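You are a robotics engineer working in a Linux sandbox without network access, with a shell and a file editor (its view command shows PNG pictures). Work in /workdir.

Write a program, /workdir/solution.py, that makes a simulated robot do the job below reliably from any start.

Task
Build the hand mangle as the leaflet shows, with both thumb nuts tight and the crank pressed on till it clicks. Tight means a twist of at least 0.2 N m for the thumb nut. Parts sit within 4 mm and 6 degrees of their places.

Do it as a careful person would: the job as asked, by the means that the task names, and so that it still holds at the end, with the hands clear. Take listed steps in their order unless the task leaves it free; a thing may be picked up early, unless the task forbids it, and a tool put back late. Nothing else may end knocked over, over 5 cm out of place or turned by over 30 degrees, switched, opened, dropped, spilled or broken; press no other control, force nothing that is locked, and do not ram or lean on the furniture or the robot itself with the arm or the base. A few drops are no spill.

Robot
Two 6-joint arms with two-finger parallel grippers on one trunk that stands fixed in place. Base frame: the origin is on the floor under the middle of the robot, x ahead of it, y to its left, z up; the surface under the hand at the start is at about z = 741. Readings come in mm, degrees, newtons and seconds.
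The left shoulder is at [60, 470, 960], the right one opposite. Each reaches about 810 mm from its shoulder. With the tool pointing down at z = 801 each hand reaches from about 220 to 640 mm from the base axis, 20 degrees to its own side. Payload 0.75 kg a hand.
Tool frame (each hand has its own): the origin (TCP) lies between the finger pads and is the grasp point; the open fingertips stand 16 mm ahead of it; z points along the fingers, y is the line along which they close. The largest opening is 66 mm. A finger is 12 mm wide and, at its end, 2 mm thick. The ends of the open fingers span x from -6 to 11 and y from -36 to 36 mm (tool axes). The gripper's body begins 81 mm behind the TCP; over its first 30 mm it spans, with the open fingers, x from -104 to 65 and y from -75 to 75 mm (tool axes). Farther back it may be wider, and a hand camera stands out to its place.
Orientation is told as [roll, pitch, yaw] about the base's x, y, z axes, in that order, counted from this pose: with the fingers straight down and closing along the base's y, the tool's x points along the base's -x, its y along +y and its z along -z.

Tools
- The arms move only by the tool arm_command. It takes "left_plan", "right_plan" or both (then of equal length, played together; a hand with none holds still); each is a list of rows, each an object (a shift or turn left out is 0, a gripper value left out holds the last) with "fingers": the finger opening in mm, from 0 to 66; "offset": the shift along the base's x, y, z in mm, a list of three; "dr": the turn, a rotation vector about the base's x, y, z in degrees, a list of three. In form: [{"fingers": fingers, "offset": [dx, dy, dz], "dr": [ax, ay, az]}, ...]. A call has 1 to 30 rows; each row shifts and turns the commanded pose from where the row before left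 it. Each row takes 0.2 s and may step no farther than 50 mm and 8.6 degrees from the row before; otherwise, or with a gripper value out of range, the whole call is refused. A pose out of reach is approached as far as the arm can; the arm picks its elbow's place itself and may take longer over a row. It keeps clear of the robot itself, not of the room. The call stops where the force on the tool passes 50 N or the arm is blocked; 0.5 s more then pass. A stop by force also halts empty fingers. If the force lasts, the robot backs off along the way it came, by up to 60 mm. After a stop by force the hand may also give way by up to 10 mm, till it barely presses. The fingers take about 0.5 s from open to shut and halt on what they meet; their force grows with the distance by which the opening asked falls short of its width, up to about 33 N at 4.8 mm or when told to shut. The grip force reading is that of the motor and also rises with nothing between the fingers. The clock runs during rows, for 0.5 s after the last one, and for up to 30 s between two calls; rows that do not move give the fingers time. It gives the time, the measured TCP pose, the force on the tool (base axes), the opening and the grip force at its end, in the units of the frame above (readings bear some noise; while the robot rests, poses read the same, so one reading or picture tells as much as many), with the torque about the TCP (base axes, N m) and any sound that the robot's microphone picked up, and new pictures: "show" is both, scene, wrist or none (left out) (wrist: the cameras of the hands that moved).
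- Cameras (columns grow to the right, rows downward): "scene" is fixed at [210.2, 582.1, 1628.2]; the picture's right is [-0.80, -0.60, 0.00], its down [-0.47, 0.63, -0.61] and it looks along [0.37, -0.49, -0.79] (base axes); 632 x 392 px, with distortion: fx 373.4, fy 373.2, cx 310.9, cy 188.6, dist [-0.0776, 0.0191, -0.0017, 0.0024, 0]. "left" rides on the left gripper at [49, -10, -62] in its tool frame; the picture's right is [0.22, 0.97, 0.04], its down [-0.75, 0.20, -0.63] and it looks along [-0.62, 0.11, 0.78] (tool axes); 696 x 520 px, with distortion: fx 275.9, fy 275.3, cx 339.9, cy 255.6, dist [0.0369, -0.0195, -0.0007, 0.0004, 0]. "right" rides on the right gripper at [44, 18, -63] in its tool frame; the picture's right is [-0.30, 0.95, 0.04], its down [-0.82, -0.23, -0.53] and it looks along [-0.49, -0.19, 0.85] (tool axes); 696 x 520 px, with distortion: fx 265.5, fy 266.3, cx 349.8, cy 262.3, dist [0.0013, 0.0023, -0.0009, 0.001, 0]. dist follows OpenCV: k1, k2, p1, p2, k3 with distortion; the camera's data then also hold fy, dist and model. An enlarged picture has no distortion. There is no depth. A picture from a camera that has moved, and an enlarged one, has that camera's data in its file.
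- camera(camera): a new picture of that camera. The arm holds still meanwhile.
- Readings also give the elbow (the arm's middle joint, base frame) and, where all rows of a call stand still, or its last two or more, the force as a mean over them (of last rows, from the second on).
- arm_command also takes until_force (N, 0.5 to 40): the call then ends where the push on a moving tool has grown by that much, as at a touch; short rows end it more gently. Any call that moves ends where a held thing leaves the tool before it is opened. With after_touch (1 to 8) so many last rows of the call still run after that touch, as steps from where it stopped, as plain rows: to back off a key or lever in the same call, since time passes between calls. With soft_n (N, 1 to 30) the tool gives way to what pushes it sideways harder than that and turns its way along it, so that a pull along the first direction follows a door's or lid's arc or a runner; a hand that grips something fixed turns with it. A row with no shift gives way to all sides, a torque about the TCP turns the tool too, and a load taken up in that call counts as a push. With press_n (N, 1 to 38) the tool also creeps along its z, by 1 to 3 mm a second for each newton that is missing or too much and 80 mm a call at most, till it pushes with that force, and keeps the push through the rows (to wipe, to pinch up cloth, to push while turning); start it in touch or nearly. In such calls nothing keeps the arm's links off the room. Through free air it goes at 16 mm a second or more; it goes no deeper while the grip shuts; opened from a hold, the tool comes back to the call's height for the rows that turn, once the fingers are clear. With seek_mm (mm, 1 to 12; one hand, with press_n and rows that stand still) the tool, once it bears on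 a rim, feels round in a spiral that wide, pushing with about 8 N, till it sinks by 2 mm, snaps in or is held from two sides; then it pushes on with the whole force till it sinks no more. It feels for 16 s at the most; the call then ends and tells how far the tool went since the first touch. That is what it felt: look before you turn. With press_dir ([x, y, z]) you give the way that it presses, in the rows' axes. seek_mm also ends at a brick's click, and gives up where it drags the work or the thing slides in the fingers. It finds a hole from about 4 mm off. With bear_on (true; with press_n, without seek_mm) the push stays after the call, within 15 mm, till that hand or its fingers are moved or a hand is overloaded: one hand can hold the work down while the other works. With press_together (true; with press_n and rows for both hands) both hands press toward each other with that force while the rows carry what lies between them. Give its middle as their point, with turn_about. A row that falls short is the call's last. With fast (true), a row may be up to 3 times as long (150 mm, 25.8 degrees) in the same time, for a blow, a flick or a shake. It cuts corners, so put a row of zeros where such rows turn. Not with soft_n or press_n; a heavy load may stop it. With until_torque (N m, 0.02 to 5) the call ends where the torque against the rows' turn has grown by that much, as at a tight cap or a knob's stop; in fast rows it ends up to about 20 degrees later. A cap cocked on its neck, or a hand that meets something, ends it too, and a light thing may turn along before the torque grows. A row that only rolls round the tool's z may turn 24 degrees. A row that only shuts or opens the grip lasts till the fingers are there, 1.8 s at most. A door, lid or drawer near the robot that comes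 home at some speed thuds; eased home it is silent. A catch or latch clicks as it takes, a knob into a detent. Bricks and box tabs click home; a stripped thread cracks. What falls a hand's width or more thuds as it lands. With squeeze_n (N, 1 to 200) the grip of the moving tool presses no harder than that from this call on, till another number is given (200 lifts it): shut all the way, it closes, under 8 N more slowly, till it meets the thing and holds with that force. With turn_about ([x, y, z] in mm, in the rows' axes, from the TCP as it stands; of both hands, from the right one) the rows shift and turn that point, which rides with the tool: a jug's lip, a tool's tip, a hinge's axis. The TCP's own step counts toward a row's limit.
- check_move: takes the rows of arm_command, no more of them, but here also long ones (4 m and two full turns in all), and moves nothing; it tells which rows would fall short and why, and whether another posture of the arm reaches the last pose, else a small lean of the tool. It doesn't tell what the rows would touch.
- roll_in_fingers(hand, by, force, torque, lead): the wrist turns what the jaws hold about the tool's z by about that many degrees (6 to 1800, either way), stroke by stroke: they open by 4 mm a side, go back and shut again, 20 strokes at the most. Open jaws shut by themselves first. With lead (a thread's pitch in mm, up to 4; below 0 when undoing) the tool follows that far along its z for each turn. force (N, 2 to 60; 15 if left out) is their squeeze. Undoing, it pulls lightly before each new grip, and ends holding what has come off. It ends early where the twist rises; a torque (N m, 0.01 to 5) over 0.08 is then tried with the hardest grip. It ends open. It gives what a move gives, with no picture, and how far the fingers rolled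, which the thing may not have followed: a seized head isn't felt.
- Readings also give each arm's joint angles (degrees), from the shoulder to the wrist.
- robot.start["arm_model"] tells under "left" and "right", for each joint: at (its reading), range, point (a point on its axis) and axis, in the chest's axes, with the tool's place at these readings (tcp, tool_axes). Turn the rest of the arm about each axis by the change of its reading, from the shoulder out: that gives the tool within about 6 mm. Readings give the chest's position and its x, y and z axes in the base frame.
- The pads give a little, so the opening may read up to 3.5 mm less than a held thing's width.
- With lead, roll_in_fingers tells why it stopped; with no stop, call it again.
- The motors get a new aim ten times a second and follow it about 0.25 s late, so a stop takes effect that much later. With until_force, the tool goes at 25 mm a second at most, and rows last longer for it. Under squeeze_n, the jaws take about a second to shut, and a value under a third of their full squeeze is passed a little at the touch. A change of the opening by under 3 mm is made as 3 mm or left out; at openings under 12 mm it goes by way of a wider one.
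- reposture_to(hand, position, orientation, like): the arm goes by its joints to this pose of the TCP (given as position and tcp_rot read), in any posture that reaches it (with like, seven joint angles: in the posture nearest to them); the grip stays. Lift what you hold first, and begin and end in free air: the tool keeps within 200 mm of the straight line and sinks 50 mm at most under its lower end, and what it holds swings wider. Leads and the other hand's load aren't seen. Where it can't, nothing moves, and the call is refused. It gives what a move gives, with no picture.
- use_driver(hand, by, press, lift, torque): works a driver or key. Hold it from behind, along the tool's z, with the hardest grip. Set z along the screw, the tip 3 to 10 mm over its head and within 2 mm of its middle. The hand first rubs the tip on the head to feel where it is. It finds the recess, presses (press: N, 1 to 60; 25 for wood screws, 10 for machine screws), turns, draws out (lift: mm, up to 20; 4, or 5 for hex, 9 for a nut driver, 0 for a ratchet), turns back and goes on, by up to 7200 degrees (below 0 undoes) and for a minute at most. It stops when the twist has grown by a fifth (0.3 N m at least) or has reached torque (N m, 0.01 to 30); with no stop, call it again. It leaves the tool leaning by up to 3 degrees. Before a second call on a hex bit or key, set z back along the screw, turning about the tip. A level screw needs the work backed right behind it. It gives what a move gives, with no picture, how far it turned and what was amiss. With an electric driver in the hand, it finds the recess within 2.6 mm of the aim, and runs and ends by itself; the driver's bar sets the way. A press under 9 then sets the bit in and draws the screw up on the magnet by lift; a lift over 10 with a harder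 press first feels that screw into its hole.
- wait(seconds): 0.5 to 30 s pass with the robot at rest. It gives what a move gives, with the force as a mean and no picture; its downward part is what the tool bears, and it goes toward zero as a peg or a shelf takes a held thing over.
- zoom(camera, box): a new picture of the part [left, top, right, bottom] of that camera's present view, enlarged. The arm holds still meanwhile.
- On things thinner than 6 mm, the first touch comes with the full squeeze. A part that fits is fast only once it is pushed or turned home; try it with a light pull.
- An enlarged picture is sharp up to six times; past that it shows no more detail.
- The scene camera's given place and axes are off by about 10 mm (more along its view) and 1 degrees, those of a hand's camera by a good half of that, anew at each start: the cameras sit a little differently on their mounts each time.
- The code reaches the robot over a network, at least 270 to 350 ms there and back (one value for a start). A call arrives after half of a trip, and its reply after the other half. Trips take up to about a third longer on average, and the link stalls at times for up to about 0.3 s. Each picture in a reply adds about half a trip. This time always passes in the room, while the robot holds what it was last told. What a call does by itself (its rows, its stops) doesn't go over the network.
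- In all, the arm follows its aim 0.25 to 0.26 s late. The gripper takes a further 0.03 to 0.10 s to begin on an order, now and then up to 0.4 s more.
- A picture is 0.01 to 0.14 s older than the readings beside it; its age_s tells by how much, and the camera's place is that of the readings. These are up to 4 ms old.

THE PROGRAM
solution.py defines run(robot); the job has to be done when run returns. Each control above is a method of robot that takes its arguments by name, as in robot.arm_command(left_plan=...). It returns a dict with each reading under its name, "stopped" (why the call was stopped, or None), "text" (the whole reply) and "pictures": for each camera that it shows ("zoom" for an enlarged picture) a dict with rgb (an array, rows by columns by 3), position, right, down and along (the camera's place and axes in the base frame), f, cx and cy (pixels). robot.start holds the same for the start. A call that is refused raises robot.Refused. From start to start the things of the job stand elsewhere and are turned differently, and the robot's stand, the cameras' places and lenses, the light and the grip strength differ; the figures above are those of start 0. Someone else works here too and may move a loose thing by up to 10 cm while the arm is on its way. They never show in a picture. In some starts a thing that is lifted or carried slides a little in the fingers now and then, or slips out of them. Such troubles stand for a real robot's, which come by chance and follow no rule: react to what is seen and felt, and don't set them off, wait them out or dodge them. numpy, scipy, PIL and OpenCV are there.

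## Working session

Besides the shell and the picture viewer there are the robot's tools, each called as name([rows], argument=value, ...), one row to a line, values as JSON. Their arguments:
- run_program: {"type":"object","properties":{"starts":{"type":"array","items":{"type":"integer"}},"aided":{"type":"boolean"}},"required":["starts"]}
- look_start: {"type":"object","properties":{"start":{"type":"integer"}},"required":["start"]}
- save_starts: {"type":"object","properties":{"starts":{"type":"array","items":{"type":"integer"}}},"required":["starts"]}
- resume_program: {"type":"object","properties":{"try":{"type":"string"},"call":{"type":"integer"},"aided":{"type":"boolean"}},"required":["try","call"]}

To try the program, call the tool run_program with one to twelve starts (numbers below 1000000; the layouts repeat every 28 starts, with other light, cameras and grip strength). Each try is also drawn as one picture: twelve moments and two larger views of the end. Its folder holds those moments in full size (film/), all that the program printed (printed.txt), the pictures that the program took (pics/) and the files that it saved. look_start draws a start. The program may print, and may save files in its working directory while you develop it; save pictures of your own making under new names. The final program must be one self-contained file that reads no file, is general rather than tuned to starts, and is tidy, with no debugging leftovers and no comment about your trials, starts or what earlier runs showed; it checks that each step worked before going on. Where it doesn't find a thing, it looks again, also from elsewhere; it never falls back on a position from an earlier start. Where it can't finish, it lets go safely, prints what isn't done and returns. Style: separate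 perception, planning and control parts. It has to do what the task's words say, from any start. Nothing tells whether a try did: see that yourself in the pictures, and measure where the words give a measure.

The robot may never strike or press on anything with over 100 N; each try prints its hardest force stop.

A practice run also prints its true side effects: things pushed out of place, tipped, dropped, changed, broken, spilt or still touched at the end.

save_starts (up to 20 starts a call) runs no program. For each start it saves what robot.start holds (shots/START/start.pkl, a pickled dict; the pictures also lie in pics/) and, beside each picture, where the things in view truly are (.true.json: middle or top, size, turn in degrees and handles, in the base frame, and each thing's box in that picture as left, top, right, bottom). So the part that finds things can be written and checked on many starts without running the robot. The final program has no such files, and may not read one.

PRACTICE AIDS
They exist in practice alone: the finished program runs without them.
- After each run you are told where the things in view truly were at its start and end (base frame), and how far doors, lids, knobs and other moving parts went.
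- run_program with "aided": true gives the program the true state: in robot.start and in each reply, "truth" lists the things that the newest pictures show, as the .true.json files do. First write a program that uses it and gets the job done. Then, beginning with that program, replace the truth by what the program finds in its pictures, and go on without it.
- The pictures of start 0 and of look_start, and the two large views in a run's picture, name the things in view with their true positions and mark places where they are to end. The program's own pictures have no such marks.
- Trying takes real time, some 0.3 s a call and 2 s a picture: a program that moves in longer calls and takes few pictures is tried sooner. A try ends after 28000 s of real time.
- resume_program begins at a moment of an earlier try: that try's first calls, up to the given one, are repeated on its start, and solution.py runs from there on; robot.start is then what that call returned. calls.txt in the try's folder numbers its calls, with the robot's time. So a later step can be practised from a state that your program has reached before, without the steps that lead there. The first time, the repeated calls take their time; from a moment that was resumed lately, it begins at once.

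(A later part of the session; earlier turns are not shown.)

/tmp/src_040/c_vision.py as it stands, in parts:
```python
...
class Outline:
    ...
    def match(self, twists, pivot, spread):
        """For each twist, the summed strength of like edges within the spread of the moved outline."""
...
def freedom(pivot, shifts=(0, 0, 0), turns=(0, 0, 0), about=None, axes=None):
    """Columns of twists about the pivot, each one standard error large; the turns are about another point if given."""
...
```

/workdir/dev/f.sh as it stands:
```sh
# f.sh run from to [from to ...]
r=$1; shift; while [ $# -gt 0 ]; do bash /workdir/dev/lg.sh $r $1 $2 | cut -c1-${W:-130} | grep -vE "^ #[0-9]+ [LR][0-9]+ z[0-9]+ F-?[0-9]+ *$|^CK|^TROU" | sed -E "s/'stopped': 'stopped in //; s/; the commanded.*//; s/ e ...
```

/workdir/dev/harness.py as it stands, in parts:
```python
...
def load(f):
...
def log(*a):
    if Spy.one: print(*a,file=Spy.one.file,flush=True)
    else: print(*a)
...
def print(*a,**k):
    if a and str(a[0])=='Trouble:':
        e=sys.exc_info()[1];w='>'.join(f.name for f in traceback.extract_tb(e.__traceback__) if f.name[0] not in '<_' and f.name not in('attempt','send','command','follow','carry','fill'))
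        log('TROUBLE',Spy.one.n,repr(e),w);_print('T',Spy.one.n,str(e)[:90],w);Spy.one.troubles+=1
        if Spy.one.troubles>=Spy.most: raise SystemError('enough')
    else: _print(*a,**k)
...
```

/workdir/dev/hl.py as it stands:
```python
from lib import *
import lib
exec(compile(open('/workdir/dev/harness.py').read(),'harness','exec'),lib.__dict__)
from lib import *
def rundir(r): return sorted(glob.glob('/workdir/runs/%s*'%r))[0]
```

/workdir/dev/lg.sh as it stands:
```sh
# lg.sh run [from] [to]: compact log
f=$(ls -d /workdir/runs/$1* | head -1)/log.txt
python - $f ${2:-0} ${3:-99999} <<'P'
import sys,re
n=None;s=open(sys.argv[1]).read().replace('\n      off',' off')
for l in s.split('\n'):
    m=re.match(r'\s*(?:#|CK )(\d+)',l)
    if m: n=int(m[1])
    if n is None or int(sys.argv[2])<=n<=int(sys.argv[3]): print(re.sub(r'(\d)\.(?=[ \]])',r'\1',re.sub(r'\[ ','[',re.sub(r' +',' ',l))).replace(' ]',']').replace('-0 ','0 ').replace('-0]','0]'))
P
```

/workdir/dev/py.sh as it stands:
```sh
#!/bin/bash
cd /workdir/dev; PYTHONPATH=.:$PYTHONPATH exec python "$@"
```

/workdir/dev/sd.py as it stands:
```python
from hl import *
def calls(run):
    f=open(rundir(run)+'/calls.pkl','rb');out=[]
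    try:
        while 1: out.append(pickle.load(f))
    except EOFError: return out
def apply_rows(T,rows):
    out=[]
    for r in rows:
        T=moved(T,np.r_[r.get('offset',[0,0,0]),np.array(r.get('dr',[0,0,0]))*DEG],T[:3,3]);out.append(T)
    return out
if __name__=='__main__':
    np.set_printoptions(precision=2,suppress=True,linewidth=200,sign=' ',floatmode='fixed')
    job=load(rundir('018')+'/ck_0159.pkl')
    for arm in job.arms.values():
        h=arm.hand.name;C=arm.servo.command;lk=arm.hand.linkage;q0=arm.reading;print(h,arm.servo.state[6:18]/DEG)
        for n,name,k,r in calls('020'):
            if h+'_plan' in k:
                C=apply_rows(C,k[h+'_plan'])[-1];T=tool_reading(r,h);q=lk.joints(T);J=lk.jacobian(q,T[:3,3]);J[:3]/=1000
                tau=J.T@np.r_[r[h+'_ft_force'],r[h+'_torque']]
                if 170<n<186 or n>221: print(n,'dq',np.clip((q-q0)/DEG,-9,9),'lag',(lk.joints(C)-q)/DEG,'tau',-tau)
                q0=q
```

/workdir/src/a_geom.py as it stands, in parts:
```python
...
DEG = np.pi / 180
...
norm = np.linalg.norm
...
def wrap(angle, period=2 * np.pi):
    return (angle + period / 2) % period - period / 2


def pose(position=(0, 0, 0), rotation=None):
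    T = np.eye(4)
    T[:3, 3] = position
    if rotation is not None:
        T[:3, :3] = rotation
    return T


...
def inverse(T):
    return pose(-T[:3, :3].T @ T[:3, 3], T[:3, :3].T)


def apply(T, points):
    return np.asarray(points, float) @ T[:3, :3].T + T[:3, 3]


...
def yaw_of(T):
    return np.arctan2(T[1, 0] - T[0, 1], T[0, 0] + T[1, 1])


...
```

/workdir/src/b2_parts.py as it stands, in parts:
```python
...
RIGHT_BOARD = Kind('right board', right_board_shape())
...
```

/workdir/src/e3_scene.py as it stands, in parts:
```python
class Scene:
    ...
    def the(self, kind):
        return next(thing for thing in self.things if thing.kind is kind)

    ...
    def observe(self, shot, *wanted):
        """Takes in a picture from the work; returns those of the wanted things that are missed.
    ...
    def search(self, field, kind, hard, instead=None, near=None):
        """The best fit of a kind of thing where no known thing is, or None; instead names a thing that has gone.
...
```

```bash
cd /workdir/dev; cat lk.py tr.py; python lk.py 054 72:57 72:216 72:218 72:236 72:240 72:249 >/dev/null; python tr.py 054_start72 post,board 216 218 236 240 249
```

```text
"lk.py run n n n: redo looks and draw"
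from hl import *
ims=[];a=[x for x in sys.argv[2:] if x[0]!='-'];sc=2 if '-2' in sys.argv else 1
for n in a:
    k,_,n=n.rpartition(':');S,shot,w=load(rundir(sys.argv[1]+('_start'+k if k else ''))+'/look_%04d.pkl'%int(n))
    if '-b' not in sys.argv: S.observe(shot,*w)
    im=cv2.resize(shot.rgb,None,fx=sc,fy=sc,interpolation=cv2.INTER_CUBIC)
    for t in S.things if '-n' not in sys.argv else []:
        if t.kind in FIXTURES: continue
        for x,y in np.rint((Outline(shot,t.kind.shape,t.pose,S.bodies(t),900).pixels+.5)*sc-.5).astype(int): im[y,x]=(255,255,0) if t.holder else (0,255,255)
    if sc==2:
        c=shot.pixels(shot.hand.tool.pose[:3,3]+15*shot.hand.tool.pose[:3,2]);im=cv2.getRectSubPix(im,(600,520),tuple(np.rint(c*2)+.5))
    ims.append(im)
mont(ims,min(2,len(ims)) if len(ims)<5 else 3,'../m.png',a)
"tr.py run names calls: truth against the base"
from sd import *
C={n:r for n,name,k,r in calls(sys.argv[1]) if r.get('truth')}
for n in map(int,sys.argv[3:]):
    L=C[n]['truth'];b=[x for x in L if 'base' in x['name']]
    B=upright(*np.array(b[0]['centre'])-(0,0,48.5),b[0]['yaw']*DEG) if b else np.eye(4)
    print(n,b and (b[0]['centre'],b[0]['yaw']),*['%s%s y%d'%(x['name'][:4],apply(inverse(B),x['centre']).round(1),wrap(x['yaw']-yaw_of(B)/DEG,90).round()) for x in L if any(s in x['name'] for s in sys.argv[2].split(','))])
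216 ([387.0, -28.0, 793.0], -110.0) squa[227.2 288.1 103.5] y8 squa[267.6 291.1 103.5] y5
218 ([387.0, -28.0, 793.0], -110.0) squa[227.2 288.1 103.5] y8 squa[267.6 291.1 103.5] y5
236 ([387.0, -28.0, 793.0], -110.0) squa[220.9 287.9 103.5] y21 squa[272.7 206.7  40.5] y-27
240 ([387.0, -28.0, 793.0], -110.0) squa[220.9 287.9 103.5] y21 squa[272.7 206.7  40.5] y-27
249 ([387.0, -28.0, 793.0], -110.0) squa[221.8 288.2 152.5] y21 squa[272.4 207.7  40.5] y-27
```

View /workdir/m.png

```text
The path /workdir/m.png does not exist. Please provide a valid path.
```

```bash
cd /workdir/dev; python lk.py 054 72:57 72:216 72:218 72:236 72:240 72:249 2>&1 | tail -8; ls ../*.png | head; cat ../mont.py
```

```text
  #0 black 83/429 
  #0 post 78/339 d2.8,3.0  | post 58/251 d0.1,3.2
  #0 post 74>75/473 d1.0,2.2  | post 61/291
  #0 post 82/214 d4.5,7.0  | post 15/272
  #0 post 90/171  | post 9/175
  #0 post* 88/118 
../leaf.png
../m.png
import sys,pickle
from PIL import Image,ImageDraw
def mont(ims,cols,out,labels=None,scale=1.0):
    ims=[i if isinstance(i,Image.Image) else Image.fromarray(i) for i in ims]
    if scale!=1: ims=[i.resize((int(i.width*scale),int(i.height*scale)),Image.LANCZOS) for i in ims]
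    w=max(i.width for i in ims);h=max(i.height for i in ims)
    rows=(len(ims)+cols-1)//cols
    M=Image.new('RGB',(w*cols,h*rows))
    d=ImageDraw.Draw(M)
    for k,i in enumerate(ims):
        M.paste(i,((k%cols)*w,(k//cols)*h))
        if labels: d.text(((k%cols)*w+3,(k//cols)*h+3),str(labels[k]),fill=(255,255,0))
    M.save(out)
if __name__=='__main__':
    out=sys.argv[1];cols=int(sys.argv[2]);sc=float(sys.argv[3])
    mont([Image.open(f).convert('RGB') for f in sys.argv[4:]],cols,out,[f.split('/')[-1] for f in sys.argv[4:]],sc)
```

View /workdir/m.png

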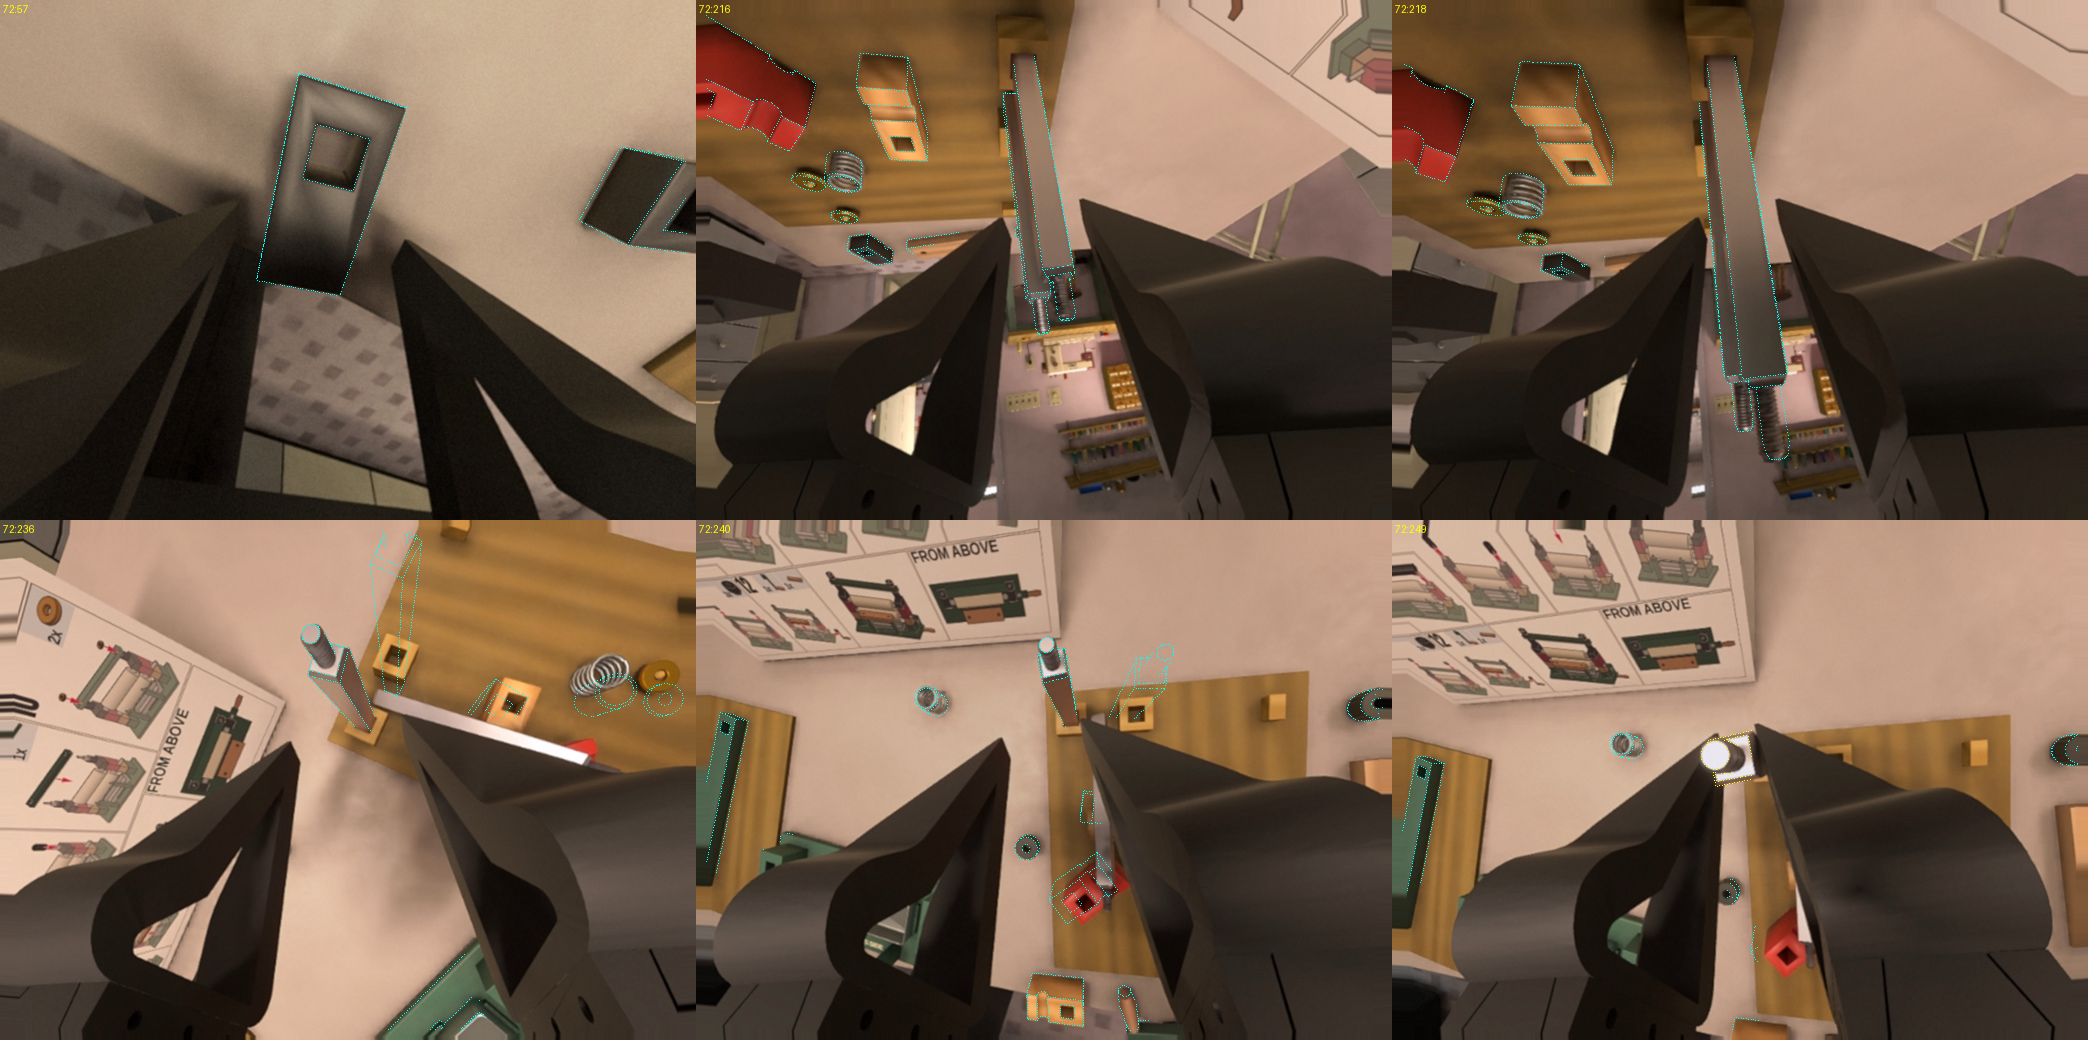

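```bash
cd /workdir/dev; cat > /tmp/x.py <<'E'
from hl import *
from sd import calls
import re
lib.log=lambda *a:None
for d in sorted(glob.glob('/workdir/runs/05[1-4]*')):
    L=open(d+'/log.txt').read().split('\n');C=None
    for i,l in enumerate(L):
        if l.startswith('PICK post'):
            seg=list(itertools.takewhile(lambda x:not x.startswith(('PUT','PICK','TROU','HAND')),L[i+1:]))
            looks=[int(re.match(r'\s*#(\d+)',x)[1]) for x in seg if re.search(r'post \d',x) and 'post*' not in x]
            ws=re.findall(r' w([\d.]+)',' '.join(seg))
            if len(looks)<2: continue
            C=C or {n:r for n,name,k,r in calls(d.split('/')[-1]) if r.get('truth')}
            S,shot,w=load(d+'/look_%04d.pkl'%looks[-1]);t=w[0];S.observe(shot,t)
            tr=min([x for x in C[looks[-1]]['truth'] if 'post' in x['name']],key=lambda x:norm(t.middle-x['centre']))
            B=S.the(RIGHT_BOARD).pose;loc=apply(inverse(B),t.pose[:3,3])
            Fs=re.findall(r' F(-?\d+)',' '.join(seg))
            sig=norm(S.estimate.freedom(t,shot.hand.camera,t.middle)[5])/DEG
            print(d[-11:],l.split()[2][0],l.split(')')[0][-3:],'yawerr %.1f sig %.1f vsboard true %.1f'%(wrap(yaw_of(t.pose)/DEG-tr['yaw'],90),sig,wrap(tr['yaw']-yaw_of(B)/DEG,90)),loc[:2].round(),'w',ws[-1],'F',Fs[-6:],'tilt %.1f'%(t.tilt/DEG))
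E
./py.sh /tmp/x.py | tr -d "'"
```

```text
051_start10 r 100 yawerr 0.8 sig 0.3 vsboard true -6.2 [-100.  130.] w 13.2 F [3, 2, -7, -6, -6, -6] tilt 0.1
051_start10 r 130 yawerr 1.0 sig 0.5 vsboard true 1.8 [-34. 131.] w 13.2 F [2, 1, -5, -6, -6, -6] tilt 0.1
051_start12 r 130 yawerr 3.8 sig 0.5 vsboard true 2.0 [-101.  131.] w 13.7 F [-12, -12, -12, -12, -11, 5] tilt 0.2
051_start12 r 130 yawerr 0.9 sig 0.5 vsboard true -11.0 [-100.  133.] w 13.3 F [1, 2, -7, -6, -6, -6] tilt 0.3
051_start12 r 100 yawerr 0.1 sig 0.5 vsboard true -9.0 [-37. 130.] w 13.3 F [2, 1, -6, -6, -5, -6] tilt 0.2
/051_start9 r 130 yawerr -0.1 sig 0.4 vsboard true -8.5 [-99. 131.] w 13.1 F [2, 1, -6, -5, -6, -6] tilt 0.2
/051_start9 r 130 yawerr 0.8 sig 0.5 vsboard true -0.5 [-34. 131.] w 13.1 F [3, 4, -6, -4, -5, -5] tilt 0.1
052_start14 r 160 yawerr -0.7 sig 0.8 vsboard true 13.6 [-104.  105.] w 13.0 F [3, 5, -5, -4, -5, -5] tilt 0.1
052_start14 r 130 yawerr 0.3 sig 0.6 vsboard true 8.6 [-34. 131.] w 13.3 F [2, 2, -6, -5, -5, -5] tilt 0.2
052_start15 r 130 yawerr -0.3 sig 0.4 vsboard true 4.7 [-125.  144.] w 13.1 F [0, 0, 1, -5, -6, -5] tilt 0.3
052_start15 r 130 yawerr -0.2 sig 0.4 vsboard true 8.7 [-35. 131.] w 13.1 F [0, 0, -5, -5, -4, -4] tilt 0.1
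052_start17 r 100 yawerr -0.1 sig 0.5 vsboard true -2.6 [-100.  131.] w 13.2 F [2, 2, -6, -6, -6, -6] tilt 0.1
052_start17 r 130 yawerr -0.2 sig 0.5 vsboard true -1.6 [-35. 131.] w 13.2 F [1, 2, 2, -5, -6, -7] tilt 0.2
053_start18 r 160 yawerr 0.7 sig 0.4 vsboard true -0.3 [-100.  130.] w 13.3 F [2, 2, -6, -7, -6, -6] tilt 0.2
053_start18 r 130 yawerr 0.3 sig 0.5 vsboard true 3.7 [-35. 130.] w 13.3 F [3, 2, -6, -6, -6, -6] tilt 0.2
053_start19 r 130 yawerr -26.0 sig 0.6 vsboard true -1.5 [-94. 135.] w 27.8 F [2, 1, 3, -5] tilt 0.8
053_start19 r 160 yawerr -0.2 sig 0.5 vsboard true -1.5 [-99. 131.] w 13.1 F [1, 4, -6, -5, -6, -6] tilt 0.1
053_start19 r 130 yawerr 0.2 sig 0.5 vsboard true -0.5 [-34. 131.] w 13.1 F [1, 1, -5, -5, -6, -5] tilt 0.0
053_start44 r 160 yawerr 1.2 sig 0.6 vsboard true -0.9 [-100.  131.] w 13.3 F [2, 3, 3, -6, -6, -6] tilt 0.3
053_start44 r 130 yawerr 0.9 sig 0.6 vsboard true -3.9 [-60. 128.] w 13.0 F [1, 2, 5, -5, -5, -4] tilt 0.3
054_start28 r 160 yawerr 0.2 sig 0.5 vsboard true 21.7 [-82. 107.] w 13.2 F [1, 2, 1, -7, -6, -6] tilt 0.1
054_start28 r 130 yawerr -0.7 sig 0.6 vsboard true 8.7 [-34. 131.] w 13.2 F [2, 3, -5, -5, -6, -4] tilt 0.1
054_start29 r 100 yawerr 0.3 sig 0.4 vsboard true 8.8 [-100.  131.] w 13.3 F [-11, -14, -13, -12, -12, 9] tilt 0.2Traceback (most recent call last):
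  File "/tmp/x.py", line 19, in <module>
    print(d[-11:],l.split()[2][0],l.split(')')[0][-3:],'yawerr %.1f sig %.1f vsboard true %.1f'%(wrap(yaw_of(t.pose)/DEG-tr['yaw'],90),sig,wrap(tr['yaw']-yaw_of(B)/DEG,90)),loc[:2].round(),'w',ws[-1],'F',Fs[-6:],'tilt %.1f'%(t.tilt/DEG))
                                                                                                                                                                                                 ~~^^^^
IndexError: list index out of range
```

```bash
cd /workdir/dev; cat > /tmp/x.py <<'E'
import re,glob,itertools
for d in sorted(glob.glob('/workdir/runs/05[1-4]*')):
    L=open(d+'/log.txt').read().split('\n')
    for i,l in enumerate(L):
        if l.startswith('PICK post'):
            seg=' '.join(itertools.takewhile(lambda x:not x.startswith(('PUT','PICK','TROU','HAND')),L[i+1:]))
            m=re.search(r' w1[234]\.\d(.*)',seg)
            if m: print(d[-10:].replace('_start',':'),l.split(')')[0][-3:],' | '.join(x.strip() for x in re.findall(r'off ([-\d.,r ]+)',m[1])[:4]))
E
python /tmp/x.py | awk 'NR%2==0 || /:12|:29|:72/'
```

```text
51:10 130 0.8,0.4,0.2 | 1.2,0.2,1.3 | 1.4,-0.6,1.1 | 1.4,-0.9,0.6
51:12 130 -1.2,-0.7,-9.7 r1.3 | -0.8,-2.0,-10.2 r1.2 | 0.1,-3.5,-9.7 r1.3 | 0.4,-4.3,-9.5 r1.3
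51:12 130 1.1,0.7,0.0 | 1.1,0.9,0.2 | 2.0,0.1,2.0 | 1.3,-1.9,1.6
51:12 100 0.0,-0.1,-1.8 | -0.3,-0.2,-0.9 | 0.4,0.4,-1.0 | 1.5,0.6,0.0
051:9 130 0.1,-0.4,-0.9 | 0.6,-0.3,0.8 | 0.7,-0.5,0.4 | 0.5,-1.1,0.1
52:14 160 0.4,-0.5,-1.9 | 0.3,-0.1,0.4 | 0.3,0.5,1.9 | 0.3,0.1,0.4
52:15 130 1.4,0.5,3.2 | 0.8,0.7,1.9 | 0.5,1.7,2.4
52:17 100 0.6,-0.6,-0.2 | 1.6,-0.7,0.5 | 1.6,-0.9,1.7 | 0.7,-0.1,1.0
53:18 160 0.6,1.0,-2.0 | 0.8,2.6,-0.3 | -0.2,3.0,0.6 | 0.1,2.1,0.1
53:19 160 2.1,0.2,1.4 | 1.5,-1.7,0.4 | 1.4,-0.9,0.2 | 1.6,-1.2,-0.1
53:44 160 1.2,0.1,1.2 | 1.0,-0.0,2.5 | 0.6,0.2,2.4
54:28 160 1.5,-0.1,0.0 | 1.9,-0.1,2.7 | 1.2,-0.3,3.1
54:29 100 -1.0,0.0,-4.3 | -2.4,0.0,-7.9 r0.9 | -3.4,0.0,-11.9 r1.2 | -3.4,0.6,-11.3 r1.4
54:29 100 2.1,0.3,1.5 | 1.4,-0.9,1.7 | 1.0,-1.2,-0.6 | 2.4,0.4,1.2
54:29 130 0.3,-1.0,0.3 | 1.4,-1.2,1.6 | 1.3,-1.3,1.8 | 1.0,-1.8,2.8
54:30 130 -0.3,-0.2,1.6 | 0.4,0.1,2.3 r0.7 | 1.9,0.5,1.6 r0.9
54:31 130 0.2,0.4,0.9 | 1.1,1.5,2.8 | 1.3,1.9,2.7
54:70 130 -1.9,-0.5,-3.3 | -1.7,-0.1,-1.3 | -0.9,0.2,0.7 | -0.3,-0.2,0.9
54:72 100 -1.5,-0.5,-9.5 r1.1 | -1.5,-0.5,-7.7 r1.4 | 0.4,0.4,-2.2 r2.0 | 0.7,1.3,-7.0 r2.0
54:72 160 0.5,-0.2,-1.9 | 0.5,-1.3,1.6 | 1.1,-2.1,1.0 | 0.9,-2.1,0.4
```

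```bash
cd /workdir/dev; W=170 bash f.sh 054_start72 58 62 94 106 | head -40; python tr.py 054_start72 black 57 ; grep -E "^ *59" ../runs/054_start72/calls.txt | cut -c1-300; cat > /tmp/x.py <<'E'
from sd import *
for n,name,k,r in calls('054_start72'):
    if n in (58,59,60): print(n,r['text'][:700],'\n')
E
./py.sh /tmp/x.py
```

```text
 #58 L5 z770 F3 off 0.3,-1.2,-0.1
 #59 L1 z770 F-1 w36.4 {row 1 (left hand): the force on the tool passed its limit at 50 N (the readings are from after the stop)
 #60 L1 z770 F0 w50.0 
 #61 L6 z834 F-4 off 0.2,0.8,3.8

PICK black left pinch (0, -28, 13) skew [0 0] lean 7/7 from [347.3 -35 742] to [671 407.9 742.5] table t221
 #98 L1 z1100 F-3 w43.9 
 #100 black 82/342 d0.6,0.8
 #101 L4 z800 F2 off -0.7,1.5,-0.7
 #102 black 81/401
 #103 L5 z770 F4 off -0.2,1.0,-0.8
 #104 L1 z770 F9 w29.2 
 #105 L4 z805 F-3 off 1.9,0.2,2.6
 #106 black* 80/310
PUT black left pinch (0, -28, 13) skew [0 0] lean 8/7 from [349.4 -36.2 780.1] to [671 407.9 742.5] table t245

57 ([544.0, -99.0, 793.0], -110.0) blac[ 130.8 -131.2   11.5] y33 blac[  18.7 -220.9   11.5] y27
59 147.8 s arm_command
58 time_s: 146.8
left_position: [322.8, -49.2, 770.2]
left_tcp_rot: [1.6, 9.0, -172.5]
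left_ft_force: [-4.0, 6.1, 2.7]
left_torque: [0.11, 0.12, 0.04]
left_gripper_width: 44.2
left_grasp_force: 0.0
left_joint angles: [65.9, 57.7, 0.0, 52.4, -8.9, 66.1, -103.4]
left_elbow: [176.0, 209.0, 1069.7]
right_position: [278.9, -497.6, 1100.6]
right_tcp_rot: [-0.1, 0.1, -0.1]
right_ft_force: [4.2, -0.6, 2.8]
right_torque: [-0.1, -0.03, 0.0]
right_gripper_width: 66.0
right_grasp_force: 0.1
right_joint angles: [-7.1, -25.5, 0.0, 107.1, -0.1, 98.6, -7.1]
right_elbow: [-15.2, -461.0, 1255.9]
left joints allow a turn about the tool's z of: [70.0, -270.0]
chest position: [-0.1, 0.1, 960.1]
chest axes: [[1.0, 0 

59 time_s: 147.8
left_position: [323.3, -49.0, 770.3]
left_tcp_rot: [1.6, 9.0, -172.3]
left_ft_force: [0.4, -0.6, -0.9]
left_mean force: [-3.69, 8.11, 3.94]
left_torque: [-0.08, -0.05, -0.01]
left_gripper_width: 36.4
left_grasp_force: 5.3
left_joint angles: [65.9, 57.6, 0.0, 52.4, -9.0, 66.1, -103.2]
left_elbow: [176.0, 210.0, 1070.2]
right_position: [278.9, -497.7, 1100.7]
right_tcp_rot: [-0.1, 0.1, -0.1]
right_ft_force: [0.6, 0.5, 0.1]
right_mean force: [5.14, -0.32, 3.65]
right_torque: [-0.07, 0.07, 0.0]
right_gripper_width: 66.0
right_grasp_force: 0.1
right_joint angles: [-7.1, -25.5, 0.0, 107.1, -0.1, 98.6, -7.1]
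right_elbow: [-15.2, -461.0, 1255.9]
left joints allow a turn about the tool' 

60 time_s: 149.2
left_position: [323.3, -49.0, 770.3]
left_tcp_rot: [1.6, 9.0, -172.3]
left_ft_force: [-0.7, -0.2, -0.3]
left_mean force: [0.18, -0.23, 0.12]
left_torque: [0.04, 0.0, -0.02]
left_gripper_width: 50.0
left_grasp_force: 0.2
left_joint angles: [65.9, 57.6, 0.0, 52.4, -9.0, 66.1, -103.2]
left_elbow: [176.0, 210.0, 1070.2]
right_position: [278.9, -497.7, 1100.7]
right_tcp_rot: [-0.1, 0.1, -0.1]
right_ft_force: [0.8, 0.1, 0.6]
right_mean force: [-0.07, 0.12, 0.11]
right_torque: [-0.04, 0.07, 0.0]
right_gripper_width: 66.0
right_grasp_force: 0.0
right_joint angles: [-7.1, -25.5, 0.0, 107.1, -0.1, 98.6, -7.1]
right_elbow: [-15.2, -461.0, 1255.9]
left joints allow a turn about the tool's  
Traceback (most recent call last):
  File "/tmp/x.py", line 3, in <module>
    if n in (58,59,60): print(n,r['text'][:700],'\n')
                                ~^^^^^^^^
KeyError: 'text'
```

```bash
cd /workdir/dev; W=190 bash f.sh 054_start30 194 201 232 256 286 306 | grep -v "w66.0" | head -70; python tr.py 054_start30 beech 199 248 250 300 302 2>&1 | tail -5
```

```text
 #194 R1 z949 F-5 w48.0 
 #196 beech 90/271 d3.3,0.5
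 #197 R4 z804 F2 off -0.7,2.4,0.2
 #198 beech 6>18/389 | crank 86/215 d1.7,1.4
 #199 R4 z847 F-3 off -4.5,-0.4,-0.7

SURVEY gone [('beech', array([692 , -383.7, 757.3]))] new [('beech', array([772.9, -383.6, 756]), 0)] missing []
SURVEY gone [('beech', array([772.8, -383.6, 756]))] new [('beech', array([772.1, -383.4, 756.4]), 0)] missing []
PICK beech right pinch (0, -38, 26) skew [38 12] lean 37/37 from [778.8 -395.7 739.8] to [566 0 741.6] table t503
 #243 R1 z825 F-6 w62.9 
 #246 beech 91/294
 #247 R3 z798 F2 off -3.3,0.0,-0.9
 #248 beech 92/358 | crank 83/123 d2.3,0.5
 #249 R5 z777 F3 off 0.3,0.2,1.5
 #250 R1 z781 F5 w16.8 
 #251 R1 z779 F2 w63.4 
 #252 R6 z822 F-4 off 0.8,0.6,0.0

SURVEY gone [('beech', array([772.6, -382.8, 757.3]))] new [('beech', array([783.4, -382.6, 756]), 0)] missing []
SURVEY gone [('beech', array([783.4, -382.6, 756]))] new [('beech', array([782.3, -382 , 756.7]), 0)] missing []
PICK beech right pinch (0, -38, 26) skew [38 22] lean 44/44 from [787.5 -394.9 740.2] to [566 0 741.6] table t618
 #295 R1 z826 F2 w62.9 
 #298 beech 91/290
 #299 R4 z794 F3 off -1.7,-1.8,-1.4
 #300 beech 91/353 | crank 89/111 d2.0,0.2
 #301 R5 z776 F5 off 0.3,1.3,0.8
 #302 R1 z776 F3 w0.0 
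 #303 R1 z776 F3 w63.6 
 #304 R6 z814 F-5 off 1.1,-0.7,-1.2
 #306 R1 z1101 F2 w63.6 

199 ([414.0, -11.0, 789.0], -94.0) beec[357.7 375.9  16.5] y32 beec[564.3  43.5  16.5] y32
248 ([414.0, -11.0, 789.0], -94.0) beec[357.7 375.9  16.5] y32 beec[564.3  43.5  16.5] y32
250 ([414.0, -11.0, 789.0], -94.0) beec[354.9 386.7  17.5] y26 beec[564.3  43.5  16.5] y32
300 ([414.0, -11.0, 789.0], -94.0) beec[355.9 386.8  16.5] y25 beec[564.3  43.5  16.5] y32
302 ([414.0, -11.0, 789.0], -94.0) beec[359.4 408.1  16.5] y22 beec[564.3  43.5  16.5] y32
```

```bash
cd /workdir; cat src/b1_robot.py
```

```text
# =============================================================================
# Model of the robot
# =============================================================================

DOWNWARD = np.diag([-1.0, 1.0, -1.0])
WIDEST = 66.0
FINGERTIP = 16.0
PAD_MIDDLE = 3.0
STAND = [Solid(corners((-200, -700, 765), (183, 700, 835)))] + [Solid(corners((0, y - 65, 835), (125, y + 65, 1020))) for y in (-470, 470)]


def spins(axis, angles):
    """Rotation matrices about the axis numbered 0, 1 or 2, for an array of angles."""
    i, j = (axis + 1) % 3, (axis + 2) % 3
    R = np.zeros(np.shape(angles) + (3, 3))
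    R[..., axis, axis] = 1
    R[..., i, i] = R[..., j, j] = np.cos(angles)
    R[..., j, i] = np.sin(angles)
    R[..., i, j] = -R[..., j, i]
    return R


class Linkage:
    """An arm's kinematics, with the elbow up and the wrist bent one way; all methods take arrays of postures."""

    UPPER_ARM = np.array([59.5, 0.0, 300.0])
    FOREARM = 300.0
    HAND = 199.75
    LOW = np.array([-130, -95, 21, -165, 9, -168]) * DEG
    HIGH = np.array([130, 68, 160, 165, 121, 168]) * DEG
    SPARE = np.array([5, 4, 11, 8, 7, 7]) * DEG
    STRENGTH = 11.0

    def __init__(self, shoulder):
        self.shoulder = np.asarray(shoulder, float)

    def chain(self, q):
        """The joints' axes, a point on each axis, and the tool's pose."""
        waist = spins(2, q[..., 0])
        elbow = self.shoulder + waist @ spins(1, q[..., 1]) @ self.UPPER_ARM
        forearm = waist @ spins(1, q[..., 1] + q[..., 2]) @ spins(2, q[..., 3])
        wrist = elbow + self.FOREARM * forearm[..., 2]
        tool = np.zeros(q.shape[:-1] + (4, 4))
        tool[..., :3, :3] = forearm @ spins(1, q[..., 4]) @ spins(2, q[..., 5])
        tool[..., :3, 3] = wrist + self.HAND * tool[..., :3, 2]
        tool[..., 3, 3] = 1
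        shoulder = np.broadcast_to(self.shoulder, elbow.shape)
        axes = [waist[..., 2], waist[..., 1], waist[..., 1], forearm[..., 2], forearm[..., 1], tool[..., :3, 2]]
        return np.stack(axes, -2), np.stack([shoulder, shoulder, elbow, wrist, wrist, wrist], -2), tool

    def tool(self, q):
        return self.chain(q)[2]

    def jacobian(self, q, pivot):
        axes, points, _ = self.chain(q)
        return np.c_[np.cross(axes, pivot - points), axes].T

    def joints(self, tool):
        """The posture for a tool pose; out of reach the elbow comes out straight, which is beyond its limit."""
        wrist = tool[..., :3, 3] - self.HAND * tool[..., :3, 2] - self.shoulder
        upper, crook = norm(self.UPPER_ARM), np.arctan2(self.UPPER_ARM[0], self.UPPER_ARM[2])
        cosine = ((wrist ** 2).sum(-1) - upper ** 2 - self.FOREARM ** 2) / (2 * upper * self.FOREARM)
        bend = np.arccos(np.clip(cosine, -1, 1))
        waist = np.arctan2(wrist[..., 1], wrist[..., 0])
        lean = (np.arctan2(norm(wrist[..., :2], axis=-1), wrist[..., 2])
                - np.arctan2(self.FOREARM * np.sin(bend), upper + self.FOREARM * np.cos(bend)))
        R = spins(1, -lean - bend) @ spins(2, -waist) @ tool[..., :3, :3]
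        return np.stack([waist, lean - crook, bend + crook, np.arctan2(R[..., 1, 2], R[..., 0, 2]),
                         np.arccos(np.clip(R[..., 2, 2], -1, 1)), np.arctan2(R[..., 2, 1], -R[..., 2, 0])], -1)

    def weights(self, q):
        """The torque on each joint, in N m, from the arm's own weight and from a kilogram at the tool."""
        axes, points, tool = self.chain(q)
        shoulder, elbow, wrist = (points[..., number, :] for number in (1, 2, 3))
        masses = [(0.8, (shoulder + elbow) / 2, 2), (0.7, 0.4 * elbow + 0.6 * wrist, 3),
                  (0.7, tool[..., :3, :] @ (-10, 0, -115, 1), 6), (1.0, tool[..., :3, 3], 6)]
        *own, load = [-9.81e-3 * mass * np.cross(axes, centre[..., None, :] - points)[..., 2] * (np.arange(6) < bearers)
                      for mass, centre, bearers in masses]
        return sum(own), load

    def burden(self, q, mass):
        """Above 1 the shoulder can hold and lower a load, but not lift it."""
        own, load = self.weights(q)
        return (own + mass * load)[..., 1] / self.STRENGTH

    @classmethod
    def slack(cls, q):
        """Above 0 a posture can be taken; above 1 it leaves room for corrections."""
        return (np.minimum(q - cls.LOW, cls.HIGH - q) / cls.SPARE).min(-1)


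class Gripper:
    """The hand's bulk in its tool frame: balls for clearance, solids for what it hides from a camera."""

    def __init__(self, camera):
        self.lens = camera[:3, 3]
        eye = self.lens - 9 * camera[:3, 2]
        body = [(*eye, 17), (eye[0] + 2, 0.7 * eye[1], -88, 14), (35, 0.3 * eye[1], -95, 15)]
        body += [(x, y, -93, 15) for y in np.arange(-63, 64, 18) for x in np.array([-1, 1]) * (19 - abs(y) / 4.2)]
        body += [(0, y, -90, 15) for y in (-18, 0, 18)]
        body += [(x, y, -118, 22) for x in (-40, -65, -90) for y in (-8, 8)] + [(-98, y, -102, 12) for y in (-14, 14)]
        body += [(0, 0, z, 34) for z in range(-125, -216, -30)]
        self.body = np.array(body, float)
        finger = []
        for depth in (1.2, 4.5, 8.5, 13, 19, 26, 35, 46, 59, 73, 87):
            low, high, inner, outer = self._section(depth)
            radius = (outer - inner) / 2
            count = int(np.ceil((high - low - 2 * radius) / max(1.3 * radius, 3.5))) + 1
            finger += [(x, inner + radius, FINGERTIP - depth, radius)
                       for x in np.linspace(low + 0.8 * radius, high - 0.8 * radius, count)]
        self.finger = np.array(finger)

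    @staticmethod
    def _section(depth):
        """A finger's extent in x, and its inner and outer face, at some depth behind its tip."""
        depth = min(depth, 70)
        return -2.5 - 0.31 * depth, 9 + 0.33 * depth, 0.05 * depth, 2.2 + 0.36 * depth

    def balls(self, opening):
        """Rows of centre and radius; the fingers' come first."""
        finger = self.finger + (0, opening / 2, 0, 0)
        return np.r_[finger, finger * (1, -1, 1, 1), self.body]

    def fingers(self, opening, margin):
        solids = []
        for side in (-1, 1):
            points = []
            for depth in (-margin, 70, 97):
                low, high, inner, outer = self._section(depth)
                points += [(x, side * (y + opening / 2), FINGERTIP - depth)
                           for x in (low - margin, high + margin) for y in (inner - margin / 2, outer + margin)]
            solids.append(Solid(points))
        return solids

    @staticmethod
    def outline(opening):
        """The edges of the fingers that the hand's camera sees against the room."""
        edge = np.array([(12.7, 12.4, -24), (7.7, 2.3, 0), (7.7, 0, 0), (-2, 0, 0), (-18.1, 4.4, -45)]) + (0, opening / 2, FINGERTIP)
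        return Shape().path(edge).path(edge * (1, -1, 1))

    def solids(self, opening):
        boxes = [((-30, -77, -106), (30, 77, -80)), ((-110, -25, -138), (0, 25, -98)),
                 ((-35, -35, -230), (35, 35, -100)), (self.lens - (12, 18, 36), self.lens + (24, 18, 8))]
        return self.fingers(opening, 2.0) + [Solid(corners(*box)) for box in boxes]


def leaning(x, y, z, bearing, tilt, roll=0):
    """A tool pose with the fingers tilted from straight down toward a bearing (degrees)."""
    return shift(x, y, z) @ turn(Z, bearing * DEG) @ turn(Y, -tilt * DEG) @ pose(rotation=DOWNWARD) @ turn(Z, roll * DEG)
```

```bash
cd /workdir/dev; W=150 bash f.sh 054_start31 262 340 | grep -E "PICK|PUT|beech\*|arrived|miss" | uniq | cut -c1-140; W=150 bash f.sh 054_start29 640 680 | grep -E "PICK|PUT|bar\*|arrived|miss" | uniq| cut -c1-140;  W=150 bash f.sh 054_start70 575 600 | grep -E "PICK|PUT|spring\*|arrived|miss" | uniq| cut -c1-120
```

```text
PICK beech right pinch (0, -36, 23) skew [0 0] lean 36/37 from [391.2 -589.5 731.8] to [455.7 -136 776.2] seat t530
 #271 beech* 88/355
PUT beech right pinch (0, -36, 23) skew [0 0] lean 37/37 from [391.2 -587.8 765.9] to [455.7 -136 776.2] seat t546
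 #274 base 76>75/219 | beech* 79>80/356
 #276 base 80/183 | beech* 83/358 | post 77/84
 #278 base 79>80/181 | beech* 84/358
 #280 base 85/189 | beech* 85/357
 miss 2.6 h 3.5 0.3,-2.5,0.1
 #282 base 83/176 | beech* 85/358
 miss 0.7 h 4.3 0.4,-0.4,0.1
 #287 base 72/240 | beech* 39>80/355 d8.7,24.5 | post 78/55 d2.2,1.4
 arrived False h 137.5 [-4.8 -59.1 124.3 26.3 1.3 -0.3]
 #289 base 80/179 | beech* 79/382 d1.8,0.5
PUT beech right pinch (0, -36, 23) skew [0 0] lean 39/13 from [461.2 -134.6 967.5] to [314 84 732.4] table t575
 #292 base 55/395 | beech* 83/383 | pan 80/101 d0.9,0.7
 arrived True h -0.8 [0 0.4 -0.8 0.1 0 0.2]
PICK beech right pinch (0, -36, 23) skew [0 0] lean 37/37 from [317.9 85.2 732.3] to [456 -136 776.4] seat t594
 #305 base 71/435 | beech* 88/358 d0.3,1.3 | pan 82/89
PUT beech right pinch (0, -36, 23) skew [0 0] lean 37/37 from [317.8 84.2 764.3] to [456 -136 776.4] seat t607
 #307 base 77/362 | beech* 45>74/357 d4.5,1.9
 #309 base 80/201 | beech* 85/380 | post 79/99
 #311 base 79>80/211 | beech* 84/377
 #313 base 83/202 | beech* 86/378
 miss 1.9 h 2.1 0.6,-1.8,0.1
 #315 base 76/232 | beech* 84/378
 miss 0.7 h 2.1 -0.4,-0.1,0.1
 #319 base 76/274 | beech* 43>81/383 d7.9,21.0
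 arrived False h 138.1 [-4.7 -49.6 129 22 0.3 -0.3]
 #641 bar* 93/338 d0.5,1.7
PUT bar left pinch (0, 0, 7) skew [0 0] lean 36/36 from [604.4 312.1 770.4] to [501.4 26.2 907.6] seat t1199
 #644 base 71/395 | bar* 85/366 d1.1,1.7
 #646 base 97/69 | bar* 89/362 d0.8,0.8 | short 96/36
 #648 base 81/184 | bar* 85/337 d0.4,0.7
 #650 base 76/190 | bar* 86/338 | short 92/62
 miss 1.7 h 5.2 1.1,0.1,0.0
 #654 base 81/186 | bar* 84/340 d0.1,2.7 | short 94/63
 arrived False h 23.5 [1 2.2 23.7 1.2 -4.6 -0.2]
 #656 base 74/215 | bar* 86/354 d1.0,3.9 | short 95/70
 arrived False h 23.3 [0.3 0.9 23.4 0.2 -4.5 -0.2]
 #658 base 76/232 | bar* 86/354 | short 82/77
 arrived False h 17.4 [-0.2 0.1 17.4 0 -0.6 -0.2]
 #661 base 77/175 | bar* 90/354 d1.2,1.8 | short 74/82 | black 77/53 d0.9,0.2
 arrived False h 6.3 [-1.2 1 6.3 0.5 -2.4 -0.1]
 #663 base 72/191 | bar* 84/354
PUT bar left pinch (0, 0, 7) skew [0 0] lean 30/28 from [502.2 26.4 952.3] to [622 350 741.6] table t1236
 #665 bar* 88/353
 arrived True h 0.5 [4.4 -0.6 0.5 -0.3 -0.5 0]
PICK bar left pinch (25, 0, 7) skew [0 0] lean 29/30 from [629.3 347 740.8] to [501.1 26.2 907.6] seat t1250
 #678 bar* 88/393 d1.7,2.7
PUT bar left pinch (25, 0, 7) skew [0 0] lean 29/29 from [628.8 346.7 772.6] to [501.1 26.2 907.6] seat t1260
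 #680 base 68/259 | bar* 83/393
 #582 spring* 59>61/213 d0.9,3.3 | washer 52/40 d1.5,0.5
PUT spring right pinch (0, 0, 14) skew [0 0] lean 12/18 from [422.4 -299.6 786.3] to [465 -67.5 895.1] seat t1143
 #584 base 78/241 d1.9,0.2 | spring* 68>69/215 d0.7,0.7
 #586 base 82/242 | spring* 62>65/217 | post 70/131 d1.5,0.3 | short 65/201 | black 69/107 d0.9,0.1
 #588 base 76/312 | spring* 66>74/218 d3.6,6.7 | black 74/67
 #590 base 74/299 d1.8,0.2 | spring* 66/214 d0.2,0.9 | post 82/27 d1.5,0.1 | short 88/169 | red 66/53 d0.9,1.1 | black 6
 arrived False h 66.4 [2.6 1.4 66.4 0.5 0.7 -0.1]
 #592 base 79/299 d0.8,0.1 | spring* 67/213 | post 79/36 | short 87/169 | red 69/52 | black 61/116 d0.6,0.8
PUT spring right pinch (0, 0, 14) skew [0 0] lean 13/13 from [467.2 -69.3 961.3] to [465.5 -67.4 895.2] seat t1158
 #595 base 75/116 | spring* 68/207 d0.4,0.8
 #597 base 86/212 | spring* 70/210 | post 74/138 d1.0,0.1 | black 84/167
 #599 base 87/333 | spring* 72>73/212 | post 80/48 | black 74/166
```

```bash
cd /workdir/dev; W=130 bash f.sh 054_start29 1035 1140 | grep -E "PICK|PUT|arrived|miss|click|snap" | uniq | cut -c1-140 | head -50
```

```text
PUT crank right pinch (18, 0, -28) skew [0 0] lean 4/36 from [490.9 -524.2 779.6] to [450.6 -116.8 813] seat t2099
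 miss 1.5 h 4.1 1.3,-0.1,0.7
 miss 0.6 h 5.3 -0.2,-0.2,-0.2
 arrived False h 8.8 [8.8 5.9 -2.5 -0.7 -2.3 0.6]
 arrived False h 10.5 [10.5 1.7 -1.9 -0.2 -0.9 -1.2]
 arrived False h 10.4 [10.5 4.7 -0.8 -0.2 -0.9 -0.9]
 miss 1.1 h 4.4 0.2,-0.1,-1.0
 arrived False h 8.8 [8.8 5 -1.9 -0.6 -2.4 0.3]
 arrived False h 10.4 [10.4 2.2 -1.8 -0.4 -0.9 -1]
 arrived False h 10.2 [10.3 3.5 -0.7 -0.3 -0.9 -0.9]
 miss 1.5 h 4.7 -1.3,0.2,-0.5
 miss 3.0 h 4.7 0.1,0.2,0.5 r2.9
 miss 2.3 h 5.4 0.3,-0.1,-1.8 r0.8
 arrived False h 8.0 [7.9 5.6 -1.4 -2.3 -2.6 0.9]
 arrived False h 8.9 [9 -0.8 -2.7 -0.8 -1.3 -0.6]
 arrived False h 10.1 [10.2 5.4 -0.7 -0.3 -1.2 -0.9]
PUT crank right pinch (18, 0, -28) skew [0 0] lean 41/41 from [442.4 -144.9 814.1] to [450.7 -116 813.1] seat t2194
 miss 1.7 h 4.5 1.6,-0.2,-0.2
 miss 1.9 h 4.9 1.8,-0.2,-0.4
 miss 1.8 h 4.5 1.0,-0.1,-1.4
 arrived False h 8.3 [8.3 5.7 -1.3 -0.5 -2.7 0.6]
 arrived False h 9.8 [9.8 0.6 -3.3 -0.3 -0.8 -0.9]
 arrived False h 9.7 [9.8 4.5 -1.3 -0.3 -1 -0.6]
 miss 0.4 h 4.2 0.4,-0.1,-0.2
 arrived False h 8.4 [8.5 6.4 -1.8 -0.7 -2.5 0.1]
 arrived False h 8.8 [8.9 1 -4.2 -0.1 -1 -1]
 arrived False h 9.4 [9.5 5.2 -2 0 -0.9 -0.7]
 arrived False h 17.5 [17.4 -2.6 0 -13.1 1.2 -0.5]
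 miss 10.6 h 4.5 -2.6,0.8,5.5 r13.2
 arrived False h 15.8 [15.7 -1.2 3.3 -1.3 -0.4 0]
 miss 2.5 h 2.8 -0.9,0.1,2.0 r1.4
 arrived False h 16.9 [16.8 -1.1 1.8 -0.3 0 -0.2]
 miss 0.6 h 3.9 -0.3,0.1,0.4
```

```bash
cd /workdir/dev; W=150 bash f.sh 054_start29 1056 1075 | cut -c1-150 | head -30; W=130 bash f.sh 054_start29 1140 1160 | grep -E "PICK|PUT|arrived|miss|click|snap" | uniq | cut -c1-140 | head; ls ../runs/054_start29/look_10[67]*
```

```text
 #1056 base 83/93 | crank* 80/274 | red 95/95 | beech 90/62 | black 97/51
 #1057 R6 z838 F0 offR 0.8,0.3,1.2
 #1058 base 85/76 | crank* 79>82/274 | red 97/80 | beech 91/49 | black 89/132 | spring 92/30 d1.2,0.1
 miss 1.5 h 4.1 1.3,-0.1,0.7
 #1059 R5 z837 F0 offR -0.5,-1.0,0.3
 #1060 base 84/80 | crank* 81/274 | red 96/85 | beech 90/53 | black 96/114 | spring 93/22
 miss 0.6 h 5.3 -0.2,-0.2,-0.2
 #1061 R2 z835 F1 off 1.0,-4.3,-1.0 r1.1
 #1062 R2 z832 F3 off 3.9,-10.7,-2.8 r1.9
 #1063 base 89/67 | crank* 78>81/272 d0.4,1.2 | red 93/73 | beech 79/38 | black 96/103 | spring 84/30
 arrived False h 8.8 [8.8 5.9 -2.5 -0.7 -2.3 0.6]
 #1064 R14 z833 F-6 off 2.5,-5.6,-3.0 r1.2
 #1065 base 87/66 | crank* 79>81/274 | red 95/76 | beech 86/42 | black 97/102 | spring 88/31
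 arrived False h 10.5 [10.5 1.7 -1.9 -0.2 -0.9 -1.2]
 #1066 R14 z834 F-7 off 5.0,-6.0,-2.3 r1.0
 #1067 base 88/64 | crank* 81/274 | red 94/73 | beech 82/37 | black 97/105 | spring 89/36
 arrived False h 10.4 [10.5 4.7 -0.8 -0.2 -0.9 -0.9]
 #1068 R7 z836 F0 offR 0.2,-0.1,-0.8
 #1069 base 86/74 | crank* 78>79/274 | red 96/83 | beech 90/52 | black 97/111 | spring 91/24
 miss 1.1 h 4.4 0.2,-0.1,-1.0
 #1070 R2 z835 F1 off 0.8,-3.1,-0.9
 #1071 R2 z833 F3 off 2.7,-12.8,-2.3 r2.0
 #1072 base 89/64 | crank* 80/274 d0.3,0.8 | red 93/75 | beech 74/40 | black 96/106 | spring 86/33
 arrived False h 8.8 [8.8 5 -1.9 -0.6 -2.4 0.3]
 #1073 R14 z833 F-6 off 2.6,-5.5,-3.0 r1.1
 #1074 base 87/65 | crank* 79>82/275 | red 94/77 | beech 85/43 | black 97/112 | spring 87/32
 arrived False h 10.4 [10.4 2.2 -1.8 -0.4 -0.9 -1]
 #1075 R14 z834 F-8 off 3.6,-5.5,-1.8 r0.9

 arrived False h 6.4 [6.5 3.7 -3.6 -3.6 -1.7 0.7]
 arrived True h 3.6 [3.6 -0.6 -1.1 -0.8 -0.1 -0.5]
 arrived True h -3.6 [-3.6 0.4 -0.5 -0.8 -0.7 -0.2]
 #1147 R4 z835 F2 {'heard': 'snap'} 
 arrived True h -1.1 [-1.1 1.6 -0.3 0.1 0.3 1.1]
../runs/054_start29/look_1060.pkl
../runs/054_start29/look_1063.pkl
../runs/054_start29/look_1065.pkl
../runs/054_start29/look_1067.pkl
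../runs/054_start29/look_1069.pkl
../runs/054_start29/look_1072.pkl
../runs/054_start29/look_1074.pkl
../runs/054_start29/look_1076.pkl
../runs/054_start29/look_1078.pkl
```

```bash
cd /workdir/dev; python lk.py 054 -2 29:1060 29:1063 29:1065 29:1067 2>&1 | tail -1;  python tr.py 054_start29 crank,long,beech 1060 1063 1065 1067
```

```text
  #0 base 88/64 | crank* 81/274  | red 94/73 | beech 81/37 | black 97/105 | spring 89/36
1060 ([466.0, 33.0, 784.0], -99.0) long[14.3  5.3 77.5] y0 beec[-117.4   18.9   61.5] y0 beec[116.5  18.5  61.5] y-1
1063 ([466.0, 33.0, 784.0], -99.0) long[11.4  4.8 77.5] y0 beec[-117.4   18.9   61.5] y0 beec[116.5  18.5  61.5] y-1
1065 ([466.0, 33.0, 784.0], -99.0) long[11.4  4.8 77.5] y0 beec[-117.4   18.9   61.5] y-1 beec[116.4  19.4  61.5] y-1
1067 ([466.0, 33.0, 784.0], -99.0) long[11.4  4.8 77.5] y0 beec[-117.4   18.9   61.5] y-1 beec[116.5  18.5  61.5] y-1
```

View /workdir/m.png

```text
The path /workdir/m.png does not exist. Please provide a valid path.
```

```bash
cd /workdir/dev; ls -la ../*.png; python lk.py 054 -2 29:1060 29:1063 29:1065 29:1067 2>&1 | tail -2; ls -la ../*.png
```

```text
-rw-r--r-- 1 agent agent 3645420 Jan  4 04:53 ../leaf.png
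  #0 base 87/66 | crank* 79/273  | red 95/76 | beech 85/42 | black 97/100 | spring 88/31
  #0 base 88/64 | crank* 81/274  | red 94/73 | beech 81/37 | black 97/105 | spring 89/36
-rw-r--r-- 1 agent agent 3645420 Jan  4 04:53 ../leaf.png
-rw-r--r-- 1 agent agent  923758 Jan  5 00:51 ../m.png
```

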